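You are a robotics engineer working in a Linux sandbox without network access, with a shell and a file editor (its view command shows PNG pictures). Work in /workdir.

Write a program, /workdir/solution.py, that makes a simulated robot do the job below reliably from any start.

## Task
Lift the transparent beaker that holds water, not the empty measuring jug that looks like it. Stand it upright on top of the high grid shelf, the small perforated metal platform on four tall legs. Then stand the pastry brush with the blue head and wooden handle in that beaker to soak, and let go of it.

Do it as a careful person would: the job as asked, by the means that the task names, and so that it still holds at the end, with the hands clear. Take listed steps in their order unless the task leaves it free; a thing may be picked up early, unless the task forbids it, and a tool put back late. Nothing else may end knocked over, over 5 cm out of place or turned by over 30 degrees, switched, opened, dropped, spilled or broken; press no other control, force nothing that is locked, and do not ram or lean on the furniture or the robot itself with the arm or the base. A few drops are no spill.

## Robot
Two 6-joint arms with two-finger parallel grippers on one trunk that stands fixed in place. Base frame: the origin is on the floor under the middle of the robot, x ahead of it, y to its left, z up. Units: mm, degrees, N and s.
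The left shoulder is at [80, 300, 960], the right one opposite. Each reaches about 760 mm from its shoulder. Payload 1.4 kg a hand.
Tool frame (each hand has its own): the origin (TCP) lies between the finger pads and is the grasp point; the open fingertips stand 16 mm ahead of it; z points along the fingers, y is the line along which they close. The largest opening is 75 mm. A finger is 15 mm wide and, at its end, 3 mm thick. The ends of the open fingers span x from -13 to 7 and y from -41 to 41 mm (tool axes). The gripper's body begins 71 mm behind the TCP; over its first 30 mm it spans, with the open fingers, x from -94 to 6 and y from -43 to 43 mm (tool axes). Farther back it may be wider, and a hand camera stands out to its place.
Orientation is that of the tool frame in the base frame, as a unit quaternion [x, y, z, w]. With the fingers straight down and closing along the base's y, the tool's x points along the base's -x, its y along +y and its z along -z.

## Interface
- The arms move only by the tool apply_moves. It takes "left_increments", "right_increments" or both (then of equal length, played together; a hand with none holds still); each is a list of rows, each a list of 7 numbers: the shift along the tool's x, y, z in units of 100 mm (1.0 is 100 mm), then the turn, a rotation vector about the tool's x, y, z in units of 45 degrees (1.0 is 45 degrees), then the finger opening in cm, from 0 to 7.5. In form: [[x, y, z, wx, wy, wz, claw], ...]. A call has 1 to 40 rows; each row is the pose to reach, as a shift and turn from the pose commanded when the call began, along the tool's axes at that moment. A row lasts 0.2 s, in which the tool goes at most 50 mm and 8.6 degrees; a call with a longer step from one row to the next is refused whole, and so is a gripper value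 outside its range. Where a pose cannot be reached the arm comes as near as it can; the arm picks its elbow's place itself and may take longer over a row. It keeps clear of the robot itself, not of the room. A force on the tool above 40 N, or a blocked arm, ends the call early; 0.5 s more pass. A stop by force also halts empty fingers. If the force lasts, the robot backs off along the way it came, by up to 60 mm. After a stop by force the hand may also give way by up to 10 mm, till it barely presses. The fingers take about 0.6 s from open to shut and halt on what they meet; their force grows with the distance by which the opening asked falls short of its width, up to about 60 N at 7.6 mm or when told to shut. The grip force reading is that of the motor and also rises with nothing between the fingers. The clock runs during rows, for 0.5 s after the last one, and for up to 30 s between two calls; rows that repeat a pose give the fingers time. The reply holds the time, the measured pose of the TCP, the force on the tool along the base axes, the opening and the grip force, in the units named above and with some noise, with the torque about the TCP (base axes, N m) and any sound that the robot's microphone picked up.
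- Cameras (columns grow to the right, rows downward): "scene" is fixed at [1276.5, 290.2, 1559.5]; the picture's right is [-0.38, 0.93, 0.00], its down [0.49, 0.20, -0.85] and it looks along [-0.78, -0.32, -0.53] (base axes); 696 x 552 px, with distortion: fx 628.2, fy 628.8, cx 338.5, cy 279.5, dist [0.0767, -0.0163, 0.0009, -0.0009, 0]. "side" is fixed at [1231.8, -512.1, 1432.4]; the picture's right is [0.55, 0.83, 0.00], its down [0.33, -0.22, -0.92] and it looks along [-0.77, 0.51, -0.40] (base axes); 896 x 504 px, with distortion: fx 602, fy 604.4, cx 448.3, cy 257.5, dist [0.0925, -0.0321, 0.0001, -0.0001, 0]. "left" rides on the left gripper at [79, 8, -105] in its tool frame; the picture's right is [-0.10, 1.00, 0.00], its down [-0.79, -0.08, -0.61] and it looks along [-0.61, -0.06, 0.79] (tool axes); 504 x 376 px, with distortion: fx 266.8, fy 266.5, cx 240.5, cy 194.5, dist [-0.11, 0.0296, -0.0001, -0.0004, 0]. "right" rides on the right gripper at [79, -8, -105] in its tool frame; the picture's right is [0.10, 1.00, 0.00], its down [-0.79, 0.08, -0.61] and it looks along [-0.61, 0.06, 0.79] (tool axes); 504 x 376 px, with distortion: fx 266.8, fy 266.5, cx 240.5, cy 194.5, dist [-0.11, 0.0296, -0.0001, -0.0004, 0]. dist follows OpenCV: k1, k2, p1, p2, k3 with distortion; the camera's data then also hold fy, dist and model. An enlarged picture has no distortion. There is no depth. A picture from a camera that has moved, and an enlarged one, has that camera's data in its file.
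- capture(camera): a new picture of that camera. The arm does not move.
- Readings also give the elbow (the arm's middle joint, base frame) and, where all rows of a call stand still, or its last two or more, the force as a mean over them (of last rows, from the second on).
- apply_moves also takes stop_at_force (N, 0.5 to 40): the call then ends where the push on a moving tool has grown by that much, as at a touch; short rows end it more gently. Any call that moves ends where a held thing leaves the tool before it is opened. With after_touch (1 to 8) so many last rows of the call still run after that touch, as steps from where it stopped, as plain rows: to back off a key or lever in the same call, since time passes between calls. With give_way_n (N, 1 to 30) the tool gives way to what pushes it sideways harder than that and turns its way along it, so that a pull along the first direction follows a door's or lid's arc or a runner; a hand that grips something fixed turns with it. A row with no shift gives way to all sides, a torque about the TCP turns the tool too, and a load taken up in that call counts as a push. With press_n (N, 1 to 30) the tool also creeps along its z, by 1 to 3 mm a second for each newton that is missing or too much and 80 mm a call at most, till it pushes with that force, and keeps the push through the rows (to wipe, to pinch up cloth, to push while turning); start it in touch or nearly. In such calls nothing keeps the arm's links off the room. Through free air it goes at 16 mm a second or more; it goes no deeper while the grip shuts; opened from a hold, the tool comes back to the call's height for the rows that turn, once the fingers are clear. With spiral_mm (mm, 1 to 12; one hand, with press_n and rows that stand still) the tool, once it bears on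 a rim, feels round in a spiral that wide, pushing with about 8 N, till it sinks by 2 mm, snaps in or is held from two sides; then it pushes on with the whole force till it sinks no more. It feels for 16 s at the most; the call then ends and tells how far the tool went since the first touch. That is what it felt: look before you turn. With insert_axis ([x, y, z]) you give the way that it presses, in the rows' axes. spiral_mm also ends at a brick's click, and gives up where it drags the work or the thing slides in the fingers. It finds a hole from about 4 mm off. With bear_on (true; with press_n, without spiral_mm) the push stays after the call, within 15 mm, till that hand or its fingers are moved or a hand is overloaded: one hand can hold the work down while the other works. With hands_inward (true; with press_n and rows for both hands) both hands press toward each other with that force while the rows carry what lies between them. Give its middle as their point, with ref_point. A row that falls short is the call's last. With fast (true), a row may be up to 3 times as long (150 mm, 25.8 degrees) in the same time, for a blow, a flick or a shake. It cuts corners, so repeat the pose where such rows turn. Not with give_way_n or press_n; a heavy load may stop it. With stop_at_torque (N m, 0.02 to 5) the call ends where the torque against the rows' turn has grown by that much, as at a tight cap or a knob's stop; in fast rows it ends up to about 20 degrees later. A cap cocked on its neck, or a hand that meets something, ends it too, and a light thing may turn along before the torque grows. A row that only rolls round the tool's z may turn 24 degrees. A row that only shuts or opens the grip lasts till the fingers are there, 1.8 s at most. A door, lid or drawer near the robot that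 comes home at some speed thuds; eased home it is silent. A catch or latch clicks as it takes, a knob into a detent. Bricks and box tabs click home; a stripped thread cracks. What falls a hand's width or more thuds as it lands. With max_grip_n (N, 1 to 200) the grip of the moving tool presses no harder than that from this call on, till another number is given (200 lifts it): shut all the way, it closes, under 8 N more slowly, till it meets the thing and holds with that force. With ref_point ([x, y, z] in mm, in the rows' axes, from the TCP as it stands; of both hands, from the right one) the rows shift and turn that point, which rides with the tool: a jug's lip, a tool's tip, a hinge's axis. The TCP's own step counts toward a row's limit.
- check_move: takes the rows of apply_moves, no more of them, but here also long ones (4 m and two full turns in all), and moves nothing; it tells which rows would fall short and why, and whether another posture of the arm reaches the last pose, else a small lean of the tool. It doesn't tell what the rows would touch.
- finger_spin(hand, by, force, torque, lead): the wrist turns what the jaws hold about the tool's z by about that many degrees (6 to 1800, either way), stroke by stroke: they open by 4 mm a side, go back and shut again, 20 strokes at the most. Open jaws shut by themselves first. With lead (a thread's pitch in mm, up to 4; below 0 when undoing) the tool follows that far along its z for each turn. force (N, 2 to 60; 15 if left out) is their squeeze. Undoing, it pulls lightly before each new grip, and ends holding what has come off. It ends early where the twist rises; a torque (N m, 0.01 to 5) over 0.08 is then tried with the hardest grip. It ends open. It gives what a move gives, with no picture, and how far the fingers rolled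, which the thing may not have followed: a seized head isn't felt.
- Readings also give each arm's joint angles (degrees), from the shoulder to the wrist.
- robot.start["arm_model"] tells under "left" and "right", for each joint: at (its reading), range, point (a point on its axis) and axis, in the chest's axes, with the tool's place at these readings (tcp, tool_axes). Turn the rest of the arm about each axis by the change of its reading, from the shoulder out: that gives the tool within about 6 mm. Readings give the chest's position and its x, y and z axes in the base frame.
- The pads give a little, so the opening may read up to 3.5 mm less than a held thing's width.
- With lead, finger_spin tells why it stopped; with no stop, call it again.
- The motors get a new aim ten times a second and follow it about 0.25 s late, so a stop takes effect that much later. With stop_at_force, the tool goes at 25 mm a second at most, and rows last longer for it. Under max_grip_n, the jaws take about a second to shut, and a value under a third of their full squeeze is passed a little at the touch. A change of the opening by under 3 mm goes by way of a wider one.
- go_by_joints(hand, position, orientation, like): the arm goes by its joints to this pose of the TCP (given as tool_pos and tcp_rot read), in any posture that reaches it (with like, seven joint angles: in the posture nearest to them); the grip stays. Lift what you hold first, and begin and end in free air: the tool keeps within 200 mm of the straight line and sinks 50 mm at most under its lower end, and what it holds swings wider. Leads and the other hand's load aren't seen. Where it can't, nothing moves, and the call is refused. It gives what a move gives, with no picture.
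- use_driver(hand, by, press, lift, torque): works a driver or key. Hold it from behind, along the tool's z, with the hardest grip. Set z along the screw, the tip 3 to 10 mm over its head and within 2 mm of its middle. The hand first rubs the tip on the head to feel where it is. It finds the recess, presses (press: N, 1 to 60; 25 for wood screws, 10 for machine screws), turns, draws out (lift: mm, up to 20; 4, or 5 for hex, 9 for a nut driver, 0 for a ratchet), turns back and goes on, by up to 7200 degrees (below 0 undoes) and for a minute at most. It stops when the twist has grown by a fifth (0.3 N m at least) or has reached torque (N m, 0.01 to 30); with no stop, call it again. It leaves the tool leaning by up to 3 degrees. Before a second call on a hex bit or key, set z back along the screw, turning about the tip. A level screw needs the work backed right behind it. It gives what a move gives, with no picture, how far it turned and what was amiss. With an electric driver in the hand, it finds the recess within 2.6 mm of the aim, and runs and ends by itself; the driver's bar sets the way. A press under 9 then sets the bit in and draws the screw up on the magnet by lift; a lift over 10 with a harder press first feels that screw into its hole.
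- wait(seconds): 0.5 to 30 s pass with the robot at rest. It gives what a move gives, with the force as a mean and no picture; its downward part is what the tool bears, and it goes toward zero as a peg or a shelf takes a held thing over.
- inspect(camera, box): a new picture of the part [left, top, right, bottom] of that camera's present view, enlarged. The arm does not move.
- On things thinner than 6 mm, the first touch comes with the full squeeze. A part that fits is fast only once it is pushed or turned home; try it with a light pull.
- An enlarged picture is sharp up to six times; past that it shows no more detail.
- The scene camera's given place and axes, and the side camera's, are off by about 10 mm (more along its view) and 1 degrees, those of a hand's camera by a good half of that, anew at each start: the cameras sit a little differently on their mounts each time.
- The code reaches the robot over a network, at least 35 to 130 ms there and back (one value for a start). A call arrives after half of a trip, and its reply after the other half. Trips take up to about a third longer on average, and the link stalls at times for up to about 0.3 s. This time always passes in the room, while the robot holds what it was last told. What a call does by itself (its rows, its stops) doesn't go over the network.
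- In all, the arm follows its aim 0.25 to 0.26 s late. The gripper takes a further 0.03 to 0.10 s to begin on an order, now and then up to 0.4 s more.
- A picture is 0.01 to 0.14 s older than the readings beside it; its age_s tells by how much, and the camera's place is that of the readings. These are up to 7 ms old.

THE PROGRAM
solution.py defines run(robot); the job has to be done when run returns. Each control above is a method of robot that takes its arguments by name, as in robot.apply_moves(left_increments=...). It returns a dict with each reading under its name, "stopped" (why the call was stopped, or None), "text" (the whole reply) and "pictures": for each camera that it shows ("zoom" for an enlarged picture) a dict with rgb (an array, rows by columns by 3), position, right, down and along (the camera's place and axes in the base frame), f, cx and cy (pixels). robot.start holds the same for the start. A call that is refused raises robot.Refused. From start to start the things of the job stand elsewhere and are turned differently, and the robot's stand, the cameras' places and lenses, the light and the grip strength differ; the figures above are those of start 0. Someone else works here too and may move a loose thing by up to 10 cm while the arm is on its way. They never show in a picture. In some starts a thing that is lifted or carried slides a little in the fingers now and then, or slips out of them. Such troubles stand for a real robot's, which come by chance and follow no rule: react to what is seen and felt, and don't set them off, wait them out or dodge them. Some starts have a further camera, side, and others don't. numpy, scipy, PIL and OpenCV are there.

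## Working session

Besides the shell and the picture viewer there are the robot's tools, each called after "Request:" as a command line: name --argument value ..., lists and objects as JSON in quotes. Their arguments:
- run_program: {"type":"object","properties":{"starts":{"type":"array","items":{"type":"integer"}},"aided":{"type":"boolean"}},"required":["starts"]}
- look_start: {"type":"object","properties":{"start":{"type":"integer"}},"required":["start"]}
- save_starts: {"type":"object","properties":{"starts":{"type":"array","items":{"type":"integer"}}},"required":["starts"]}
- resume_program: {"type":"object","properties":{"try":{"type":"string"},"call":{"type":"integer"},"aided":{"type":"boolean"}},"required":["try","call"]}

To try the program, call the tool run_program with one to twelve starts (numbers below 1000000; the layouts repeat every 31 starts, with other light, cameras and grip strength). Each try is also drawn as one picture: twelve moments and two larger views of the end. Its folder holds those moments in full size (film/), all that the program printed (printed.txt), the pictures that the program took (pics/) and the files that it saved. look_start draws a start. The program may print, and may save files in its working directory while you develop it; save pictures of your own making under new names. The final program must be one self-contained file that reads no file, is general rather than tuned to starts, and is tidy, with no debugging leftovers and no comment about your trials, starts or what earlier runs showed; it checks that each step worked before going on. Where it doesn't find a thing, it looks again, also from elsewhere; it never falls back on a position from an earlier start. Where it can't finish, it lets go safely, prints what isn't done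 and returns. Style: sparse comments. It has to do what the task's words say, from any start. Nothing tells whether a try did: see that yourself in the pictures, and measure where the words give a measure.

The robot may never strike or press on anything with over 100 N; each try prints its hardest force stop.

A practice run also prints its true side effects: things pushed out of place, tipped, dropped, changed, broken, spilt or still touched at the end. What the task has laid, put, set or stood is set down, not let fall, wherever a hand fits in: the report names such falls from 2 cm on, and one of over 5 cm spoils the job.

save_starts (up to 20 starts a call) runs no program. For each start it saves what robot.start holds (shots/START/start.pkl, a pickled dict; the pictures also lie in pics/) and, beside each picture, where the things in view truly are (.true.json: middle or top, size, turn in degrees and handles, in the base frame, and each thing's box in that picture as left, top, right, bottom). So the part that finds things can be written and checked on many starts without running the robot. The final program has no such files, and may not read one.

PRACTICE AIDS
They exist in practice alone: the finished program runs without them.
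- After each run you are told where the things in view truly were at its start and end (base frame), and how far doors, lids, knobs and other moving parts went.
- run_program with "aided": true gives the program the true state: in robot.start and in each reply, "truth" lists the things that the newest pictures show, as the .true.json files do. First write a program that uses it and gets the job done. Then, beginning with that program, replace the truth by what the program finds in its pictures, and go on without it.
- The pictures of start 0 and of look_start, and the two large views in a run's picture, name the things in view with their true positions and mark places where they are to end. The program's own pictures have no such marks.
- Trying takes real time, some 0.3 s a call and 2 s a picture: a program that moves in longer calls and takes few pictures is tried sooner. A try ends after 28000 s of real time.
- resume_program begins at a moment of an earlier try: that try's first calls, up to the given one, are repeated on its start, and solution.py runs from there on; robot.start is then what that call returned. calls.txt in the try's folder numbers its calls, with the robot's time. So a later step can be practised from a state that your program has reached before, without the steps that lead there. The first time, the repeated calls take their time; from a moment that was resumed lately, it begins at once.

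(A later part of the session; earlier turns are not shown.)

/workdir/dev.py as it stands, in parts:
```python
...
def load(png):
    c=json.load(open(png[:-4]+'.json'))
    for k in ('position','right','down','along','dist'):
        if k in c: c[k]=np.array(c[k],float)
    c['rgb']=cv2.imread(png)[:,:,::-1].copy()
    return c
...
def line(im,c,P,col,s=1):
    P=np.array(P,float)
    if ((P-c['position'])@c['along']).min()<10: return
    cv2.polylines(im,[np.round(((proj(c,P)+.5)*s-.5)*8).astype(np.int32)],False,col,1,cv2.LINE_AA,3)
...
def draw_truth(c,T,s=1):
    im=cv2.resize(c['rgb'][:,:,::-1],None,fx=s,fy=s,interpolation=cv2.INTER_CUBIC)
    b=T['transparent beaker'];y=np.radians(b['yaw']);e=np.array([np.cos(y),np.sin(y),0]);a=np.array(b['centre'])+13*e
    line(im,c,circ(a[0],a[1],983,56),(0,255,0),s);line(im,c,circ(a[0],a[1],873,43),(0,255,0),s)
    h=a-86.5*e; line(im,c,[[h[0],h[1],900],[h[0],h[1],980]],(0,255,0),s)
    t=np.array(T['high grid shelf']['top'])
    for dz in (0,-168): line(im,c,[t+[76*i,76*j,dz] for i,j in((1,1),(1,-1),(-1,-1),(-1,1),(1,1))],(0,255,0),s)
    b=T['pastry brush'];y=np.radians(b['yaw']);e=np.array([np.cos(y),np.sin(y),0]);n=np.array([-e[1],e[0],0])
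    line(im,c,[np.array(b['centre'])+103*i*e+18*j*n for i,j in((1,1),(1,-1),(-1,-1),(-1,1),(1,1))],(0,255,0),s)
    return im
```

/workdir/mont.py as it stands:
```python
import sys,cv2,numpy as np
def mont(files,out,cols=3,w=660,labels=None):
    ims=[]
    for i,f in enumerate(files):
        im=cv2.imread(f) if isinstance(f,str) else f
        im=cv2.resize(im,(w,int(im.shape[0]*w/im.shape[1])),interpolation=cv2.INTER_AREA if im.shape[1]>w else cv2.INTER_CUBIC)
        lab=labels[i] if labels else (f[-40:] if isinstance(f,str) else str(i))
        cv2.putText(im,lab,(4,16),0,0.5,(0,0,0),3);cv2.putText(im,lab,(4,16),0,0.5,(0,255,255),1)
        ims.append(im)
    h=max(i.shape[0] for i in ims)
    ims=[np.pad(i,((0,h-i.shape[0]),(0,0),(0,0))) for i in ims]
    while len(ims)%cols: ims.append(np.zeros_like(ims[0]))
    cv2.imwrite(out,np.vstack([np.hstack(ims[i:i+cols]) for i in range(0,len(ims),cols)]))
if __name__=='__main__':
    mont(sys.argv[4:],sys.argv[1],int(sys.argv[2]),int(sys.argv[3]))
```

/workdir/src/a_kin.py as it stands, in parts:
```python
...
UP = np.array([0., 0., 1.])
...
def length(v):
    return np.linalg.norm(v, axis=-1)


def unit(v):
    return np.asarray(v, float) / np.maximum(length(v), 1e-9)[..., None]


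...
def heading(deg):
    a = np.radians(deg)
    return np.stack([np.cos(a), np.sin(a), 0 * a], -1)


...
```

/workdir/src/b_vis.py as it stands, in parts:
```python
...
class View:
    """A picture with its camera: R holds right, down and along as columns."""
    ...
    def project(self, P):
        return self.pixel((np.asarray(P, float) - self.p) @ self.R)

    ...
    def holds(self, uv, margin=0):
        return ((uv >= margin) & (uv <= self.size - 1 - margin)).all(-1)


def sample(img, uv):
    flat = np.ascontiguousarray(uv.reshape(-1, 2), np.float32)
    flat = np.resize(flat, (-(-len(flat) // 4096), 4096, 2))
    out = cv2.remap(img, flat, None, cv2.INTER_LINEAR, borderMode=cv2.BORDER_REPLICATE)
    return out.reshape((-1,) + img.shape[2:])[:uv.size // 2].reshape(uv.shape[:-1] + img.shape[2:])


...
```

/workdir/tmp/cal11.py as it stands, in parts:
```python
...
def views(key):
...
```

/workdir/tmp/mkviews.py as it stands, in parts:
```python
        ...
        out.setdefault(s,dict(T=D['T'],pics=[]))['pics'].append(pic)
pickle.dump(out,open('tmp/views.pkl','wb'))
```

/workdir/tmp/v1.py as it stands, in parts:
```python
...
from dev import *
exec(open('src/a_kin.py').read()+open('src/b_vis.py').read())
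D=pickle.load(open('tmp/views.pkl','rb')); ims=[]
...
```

View /workdir/tmp/a.png

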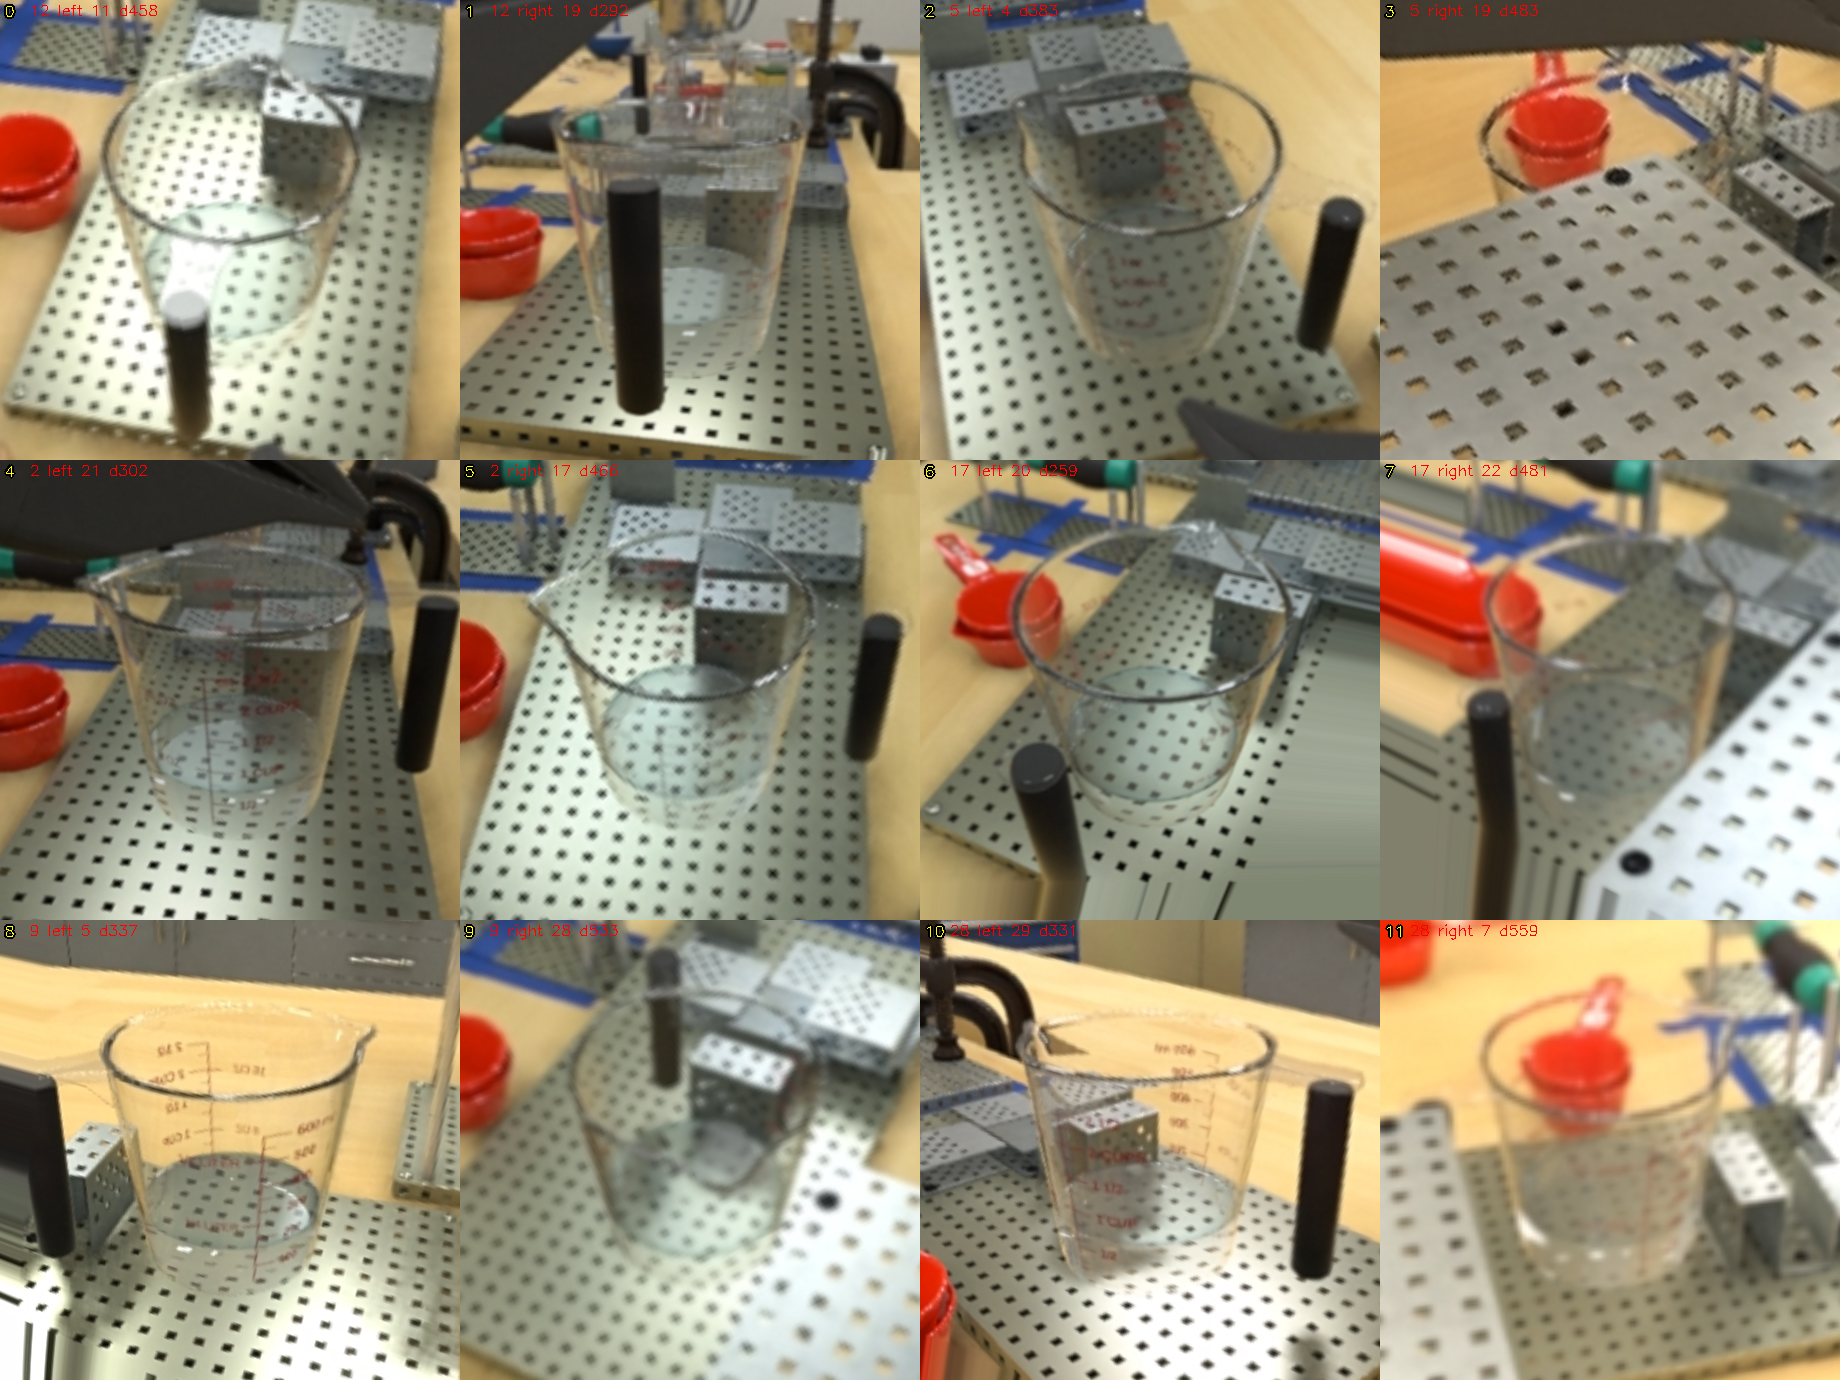

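```bash
cd /workdir && python3 mont.py tmp/a.png 2 950 runs/003_start2/pics/001_zoom.png runs/003_start2/pics/002_zoom.png; cat > tmp/v2.py <<'EOF'
import sys; sys.path.insert(0,'.')
from dev import *
exec(open('src/a_kin.py').read()+open('src/b_vis.py').read())
D=pickle.load(open('tmp/views.pkl','rb')); ims=[]
c=[]
for s,d in D.items():
    b=d['T']['transparent beaker']; e=heading(b['yaw']); ax=np.array(b['centre'])+13*e
    for pic in d['pics']:
        v=View(pic); pts=np.array([ax-100*e+[0,0,60],ax-100*e-[0,0,45],ax+[0,0,55]]); uv=v.project(pts)
        if v.holds(uv,5).all() and (uv[:,1]<175+1.1*np.abs(uv[:,0]-245)).all():
            c.append((-abs(unit(v.p-pts[0])@np.cross(e,UP))**2/length(v.p-pts[0]),s,pic['k'],v,ax,e))
for _,s,k,v,ax,e in sorted(c,key=lambda t:t[0])[:6]:
    r=np.linspace(-110,10,600); z=np.linspace(1000,880,600)
    im=sample(v.rgb,v.project(ax*[1,1,0]+r[None,:,None]*e+z[:,None,None]*UP))[:,:,::-1].copy()
    for t in range(0,600,50):
        cv2.line(im,(t,0),(t,12),(0,0,255)); cv2.putText(im,str(110-t//5),(t+2,25),0,.4,(0,0,255)); cv2.line(im,(0,t),(12,t),(0,0,255)); cv2.putText(im,str(1000-t//5),(14,t+4),0,.4,(0,0,255))
    cv2.putText(im,f'{s} {k} el{np.degrees(np.arcsin(unit(v.p-ax-[0,0,50])[2])):.0f}',(300,590),0,.6,(0,0,255)); ims.append(im)
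mont(ims,'tmp/b.png',3,600)
EOF
python3 tmp/v2.py
```

```text
(no output)
```

View /workdir/tmp/a.png

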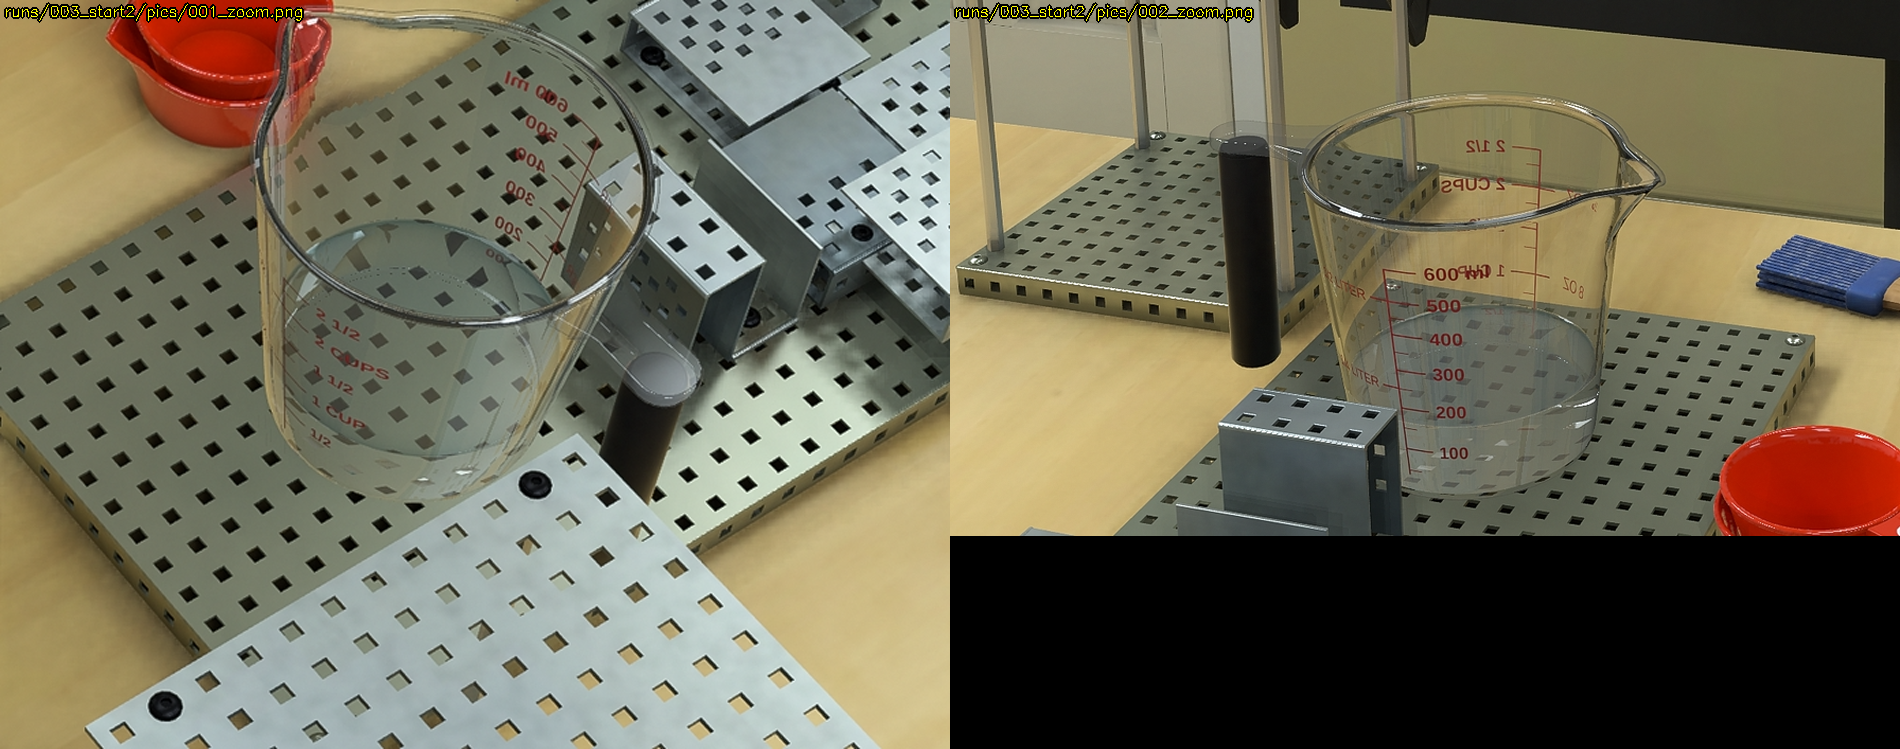

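View /workdir/tmp/b.png

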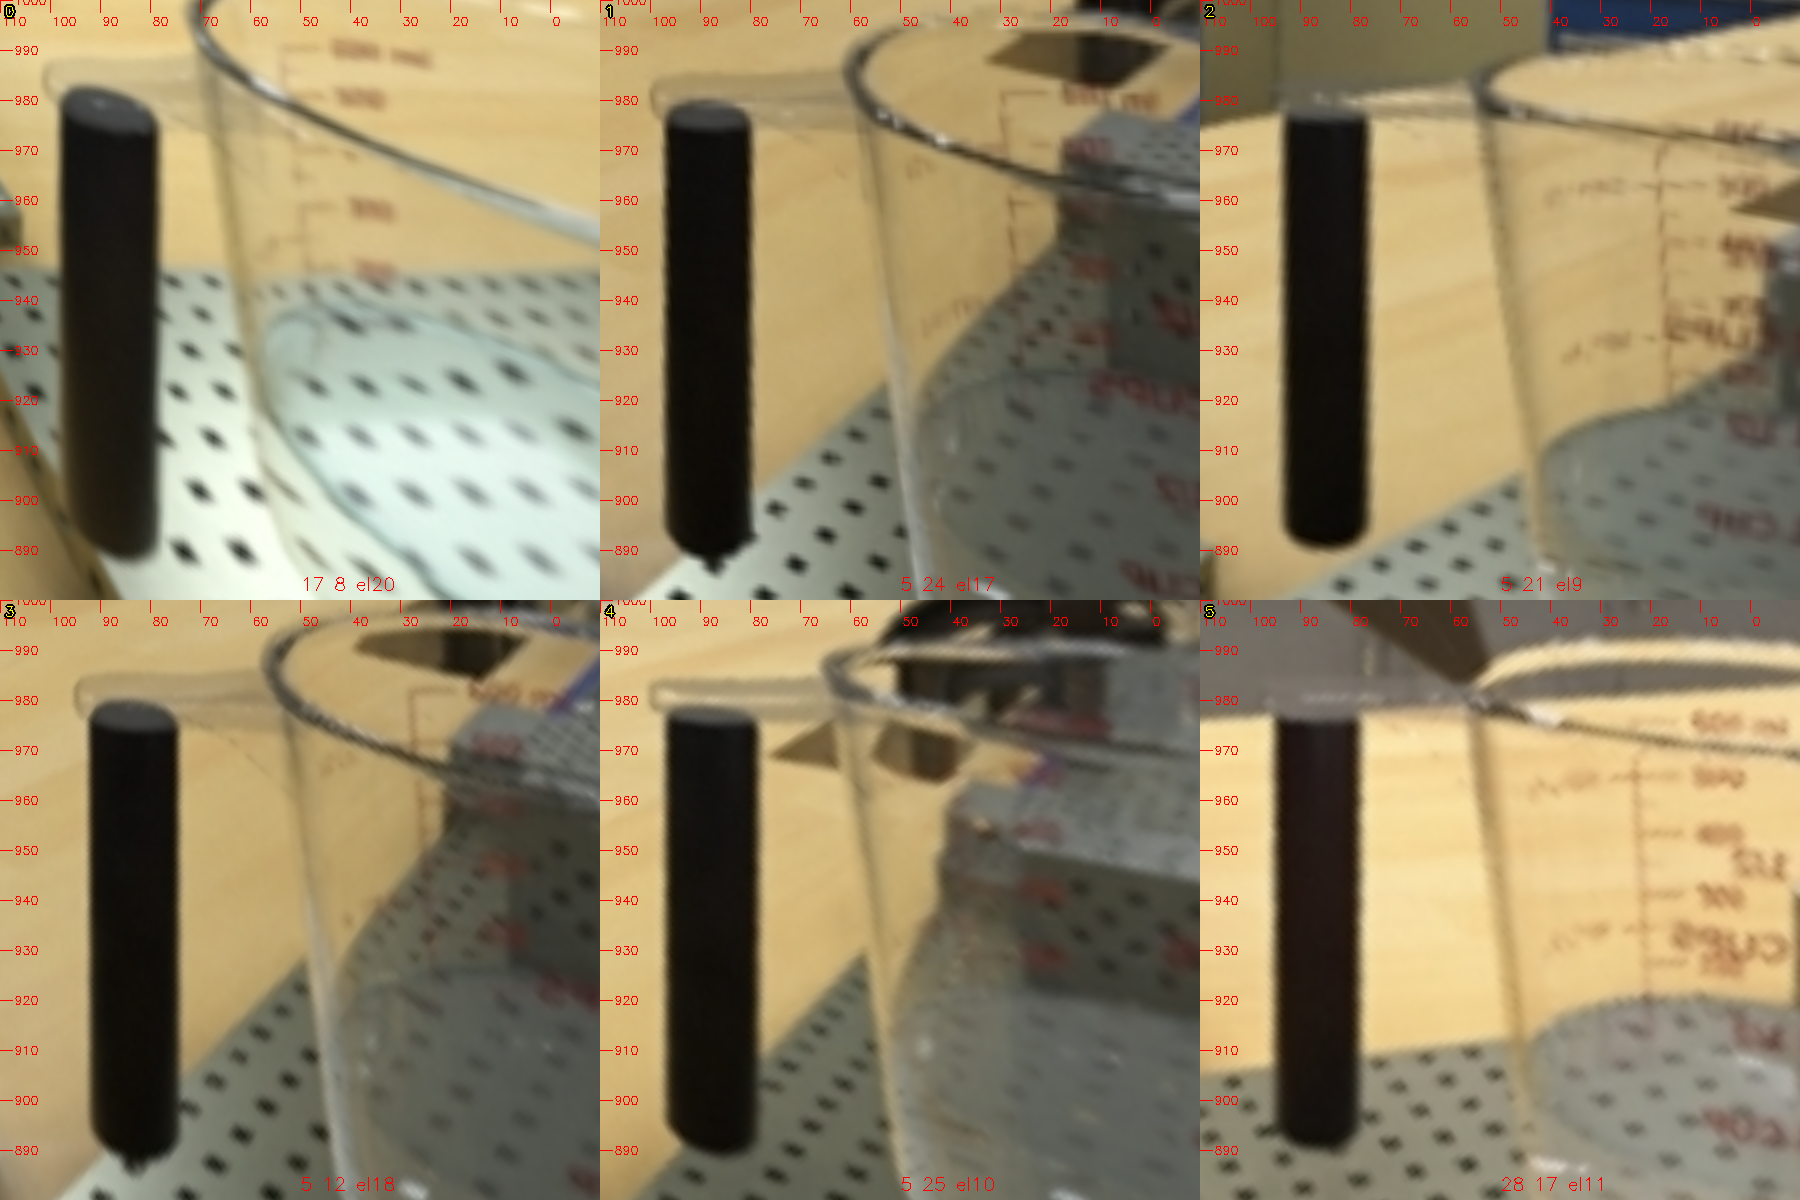

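```bash
cd /workdir && ls . src tmp runs && cat src/a_kin.py src/c_body.py
```

```text
.:
dev.py
mont.py
pics
runs
shots
solution.py
src
start0
summ.py
tmp

runs:
003_start2
004_start2
005_start12
005_start17
005_start2
005_start5
006_start12
007_start12
008_start12
009_start12
009_start17
009_start2
009_start28
009_start5
009_start9

src:
a_kin.py
b_vis.py
c_body.py
kin.py
mv0.py
vis0.py

tmp:
X.npy
a.png
b.png
cal1.py
cal10.py
cal11.py
cal12.pkl
cal12.py
cal13.py
cal14.py
cal17.pkl
cal2.pkl
cal2.py
cal3.py
cal4.py
cal5.pkl
cal5.py
cal6.py
cal7.py
cal8.py
cal9.py
fing.py
fing2.py
fing3.py
fing4.py
fing5.py
fingers.npz
g1.py
g2.py
h1.py
lat.py
marks.pkl
marks2.pkl
mkviews.py
mounts.npy
t1.py
t2.py
v1.py
v2.py
views.pkl
"""Stands the beaker of water on the high grid shelf, then stands the pastry brush in it."""
import copy

import cv2
import numpy as np
from scipy import ndimage
from scipy.optimize import least_squares
from scipy.spatial import cKDTree
from scipy.spatial.transform import Rotation

UP = np.array([0., 0., 1.])
HANDS = ('left', 'right')


class Trouble(Exception):
    """A step did not work."""


# ---------------------------------------------------------------- geometry

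def length(v):
    return np.linalg.norm(v, axis=-1)


def unit(v):
    return np.asarray(v, float) / np.maximum(length(v), 1e-9)[..., None]


def dot(a, b):
    return (a * b).sum(-1)


def apply(R, v):
    return (R @ np.asarray(v, float)[..., None])[..., 0]


def inverse(R):
    return np.swapaxes(R, -1, -2)


def rotv(v):
    v = np.asarray(v, float)
    return Rotation.from_rotvec(v.reshape(-1, 3)).as_matrix().reshape(v.shape + (3,))


def logm(R):
    return Rotation.from_matrix(R.reshape(-1, 3, 3)).as_rotvec().reshape(R.shape[:-1])


def spin(axis, deg):
    return rotv(np.asarray(axis, float) * np.radians(deg)[..., None])


def angle(a, b):
    return np.degrees(np.arccos(np.clip(dot(unit(a), unit(b)), -1, 1)))


def heading(deg):
    a = np.radians(deg)
    return np.stack([np.cos(a), np.sin(a), 0 * a], -1)


def bearing(v):
    return np.degrees(np.arctan2(v[..., 1], v[..., 0]))


def wrap(value, period=360.):
    return (value + period / 2) % period - period / 2


def combos(*values):
    return [v.ravel().astype(float) for v in np.meshgrid(*values, indexing='ij')]


def tool_rot(yaw, pitch, roll=0.):
    """Fingers point to heading yaw, pitch degrees below level; roll 0 has the camera underneath."""
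    yaw, pitch, roll = np.broadcast_arrays(*[np.asarray(v, float) for v in (yaw, pitch, roll)])
    p, r = np.radians(pitch)[..., None], np.radians(roll)[..., None]
    z, y = heading(yaw) * np.cos(p) - UP * np.sin(p), heading(yaw + 90)
    x = np.cross(y, z) * np.cos(r) + y * np.sin(r)
    return np.stack([x, np.cross(z, x), z], -1)


# ---------------------------------------------------------------- the arms' build

BASE = {'left': np.array([60., 300., 960.]), 'right': np.array([60., -300., 960.])}
UPPER, FORE, BEND, WRIST = 264., 252.2, 13.77, 74.
REACH_OUT = np.array([44., 0., 166.7])
Q_LOW = np.array([-100., -60., 26., -83., -82., -106.])
Q_HIGH = np.array([100., 110., 150., 83., 82., 106.])
LINK_KG = np.array([1.47, .98, .47, .4, .7])
SAG = np.array([0., .06, .06, .35, .35, .35])  # degrees that a joint gives per N m


def ik(hand, p, R):
    """Joint angles for a tool pose, and by how much it lies beyond the arm's reach."""
    w = p - R @ REACH_OUT - BASE[hand]
    a = bearing(w)
    e, n, z = heading(a), heading(a + 90), R[..., 2]
    s = (np.arctan2(dot(z, e), z[..., 2]) + np.pi / 2) % (2 * np.pi) - np.pi / 2
    x0 = np.cross(n, e * np.sin(s)[..., None] + UP * np.cos(s)[..., None])
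    q5 = np.arcsin(np.clip(dot(z, n), -1, 1))
    q6 = np.arctan2(dot(np.cross(x0, R[..., 0]), z), dot(x0, R[..., 0]))
    r, h = dot(w, e) - 20 - WRIST * np.sin(s), w[..., 2] - WRIST * np.cos(s)
    span = np.hypot(r, h)
    bend = np.arccos(np.clip((span ** 2 - UPPER ** 2 - FORE ** 2) / (2 * UPPER * FORE), -1, 1))
    q2 = np.arctan2(r, h) - np.arctan2(FORE * np.sin(bend), UPPER + FORE * np.cos(bend))
    q3 = bend + np.radians(BEND)
    return np.degrees(np.stack([np.radians(a), q2, q3, s - q2 - q3, q5, q6], -1)), span - UPPER - FORE


def chain(hand, q):
    q = np.asarray(q, float)
    e, n, t = heading(q[..., 0]), heading(q[..., 0] + 90), np.radians(q)[..., None]

    def way(a):
        return e * np.sin(a) + UP * np.cos(a)

    shoulder = BASE[hand] + 20 * e
    elbow = shoulder + UPPER * way(t[..., 1, :])
    knuckle = elbow + FORE * way(t[..., 1, :] + t[..., 2, :] - np.radians(BEND))
    d = way(t[..., 1, :] + t[..., 2, :] + t[..., 3, :])
    z, x0 = d * np.cos(t[..., 4, :]) + n * np.sin(t[..., 4, :]), np.cross(n, d)
    x = x0 * np.cos(t[..., 5, :]) + np.cross(z, x0) * np.sin(t[..., 5, :])
    R = np.stack([x, np.cross(z, x), z], -1)
    wrist = knuckle + WRIST * d
    return dict(shoulder=shoulder, elbow=elbow, knuckle=knuckle, wrist=wrist, n=n, x0=x0, R=R,
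                p=wrist + R @ REACH_OUT)


def fk(hand, q):
    c = chain(hand, q)
    return c['p'], c['R']


def slack(q):
    """Degrees left to the nearest joint limit."""
    return np.minimum(q - Q_LOW, Q_HIGH - q).min(-1)


def sag(hand, q, kg=0., at=(0., 0., 0.)):
    """How far the joints give under the arm's weight and a load at a point of the tool frame."""
    c = chain(hand, q)
    R, wrist = c['R'], c['wrist']
    weights = [(c['shoulder'] + c['elbow']) / 2, (c['elbow'] + c['knuckle']) / 2,
               (c['knuckle'] + wrist) / 2 - 20 * c['x0'], wrist + 10 * R[..., 2], wrist + R @ [3., 0., 80.],
               c['p'] + R @ np.asarray(at, float)]
    masses = np.r_[LINK_KG, kg]
    joints = [(c['shoulder'], c['n']), (c['elbow'], c['n']), (c['knuckle'], c['n']), (wrist, -c['x0']),
              (wrist, R[..., 2])]
    torque = [0 * wrist[..., 0]]
    for j, (origin, axis) in enumerate(joints):
        lever = sum(m * (w - origin) for m, w in zip(masses[j:], weights[j:]))
        torque.append(.00981 * (lever[..., 0] * axis[..., 1] - lever[..., 1] * axis[..., 0]))
    return SAG * np.stack(torque, -1)


# ---------------------------------------------------------------- clearances

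# Balls (x, y, z, radius) in the tool frame; a finger's y counts from its pad.
FINGER_BALLS = np.array([[2, 2, 12, 4], [-9, 2, 12, 4], [1, 3, -2, 5], [-20, 3, -2, 5], [0, 6, -20, 7],
                         [-19, 6, -22, 8], [-38, 5, -21, 6], [-3, 11, -42, 11], [-30, 11, -44, 12],
                         [-58, 9, -43, 10], [-6, 15, -66, 15], [-34, 15, -66, 15], [-60, 12, -62, 12],
                         [-84, 12, -60, 12]], float)
PALM_BALLS = np.array([[-8, 30, -80, 16], [-8, -30, -80, 16], [-8, 0, -80, 16], [-80, 30, -80, 16],
                       [-80, -30, -80, 16], [-44, 32, -80, 16], [-44, -32, -80, 16], [-85, 0, -95, 21],
                       [-44, 0, -100, 32], [-44, 0, -135, 32], [-44, 0, -167, 34], [5, 3, -118, 10],
                       [30, 3, -117, 10], [55, 3, -116, 10], [87, 7, -115, 21]], float)


def body(hand, q, opening):
    """The arm as balls: centres and radii. The fingers' balls come first."""
    c = chain(hand, q)
    finger = FINGER_BALLS + [0, opening / 2, 0, 0]
    tool = np.r_[finger, finger * [1, -1, 1, 1], PALM_BALLS * [1, 1 if hand == 'left' else -1, 1, 1]]
    rest = [(c['wrist'] - 68 * c['x0'], 42), ((c['wrist'] + c['knuckle']) / 2 - 25 * c['x0'], 40), (c['knuckle'], 47)]
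    back = c['elbow'] - c['knuckle']
    hump = 55 * np.cross(c['n'], unit(back))
    rest += [(c['knuckle'] + t * (back + hump), 40) for t in (.2, .38, .56, .74)]
    rest += [(c['elbow'] + .3 * hump, 72)] + [(c['elbow'] + t * (c['shoulder'] - c['elbow']), 45) for t in (.3, .55)]
    centres = np.concatenate([c['p'][..., None, :] + tool[:, :3] @ inverse(c['R']),
                              np.stack([centre for centre, _ in rest], -2)], -2)
    return centres, np.r_[tool[:, 3], [r for _, r in rest]]


def from_box(P, low, high):
    d = np.maximum(np.asarray(low) - P, P - np.asarray(high))
    return length(np.maximum(d, 0)) + np.minimum(d.max(-1), 0)


def from_post(P, foot, radius, top):
    side, above = length(P[..., :2] - foot[:2]) - radius, P[..., 2] - top
    return np.hypot(np.maximum(side, 0), np.maximum(above, 0)) + np.minimum(np.maximum(side, above), 0)
```

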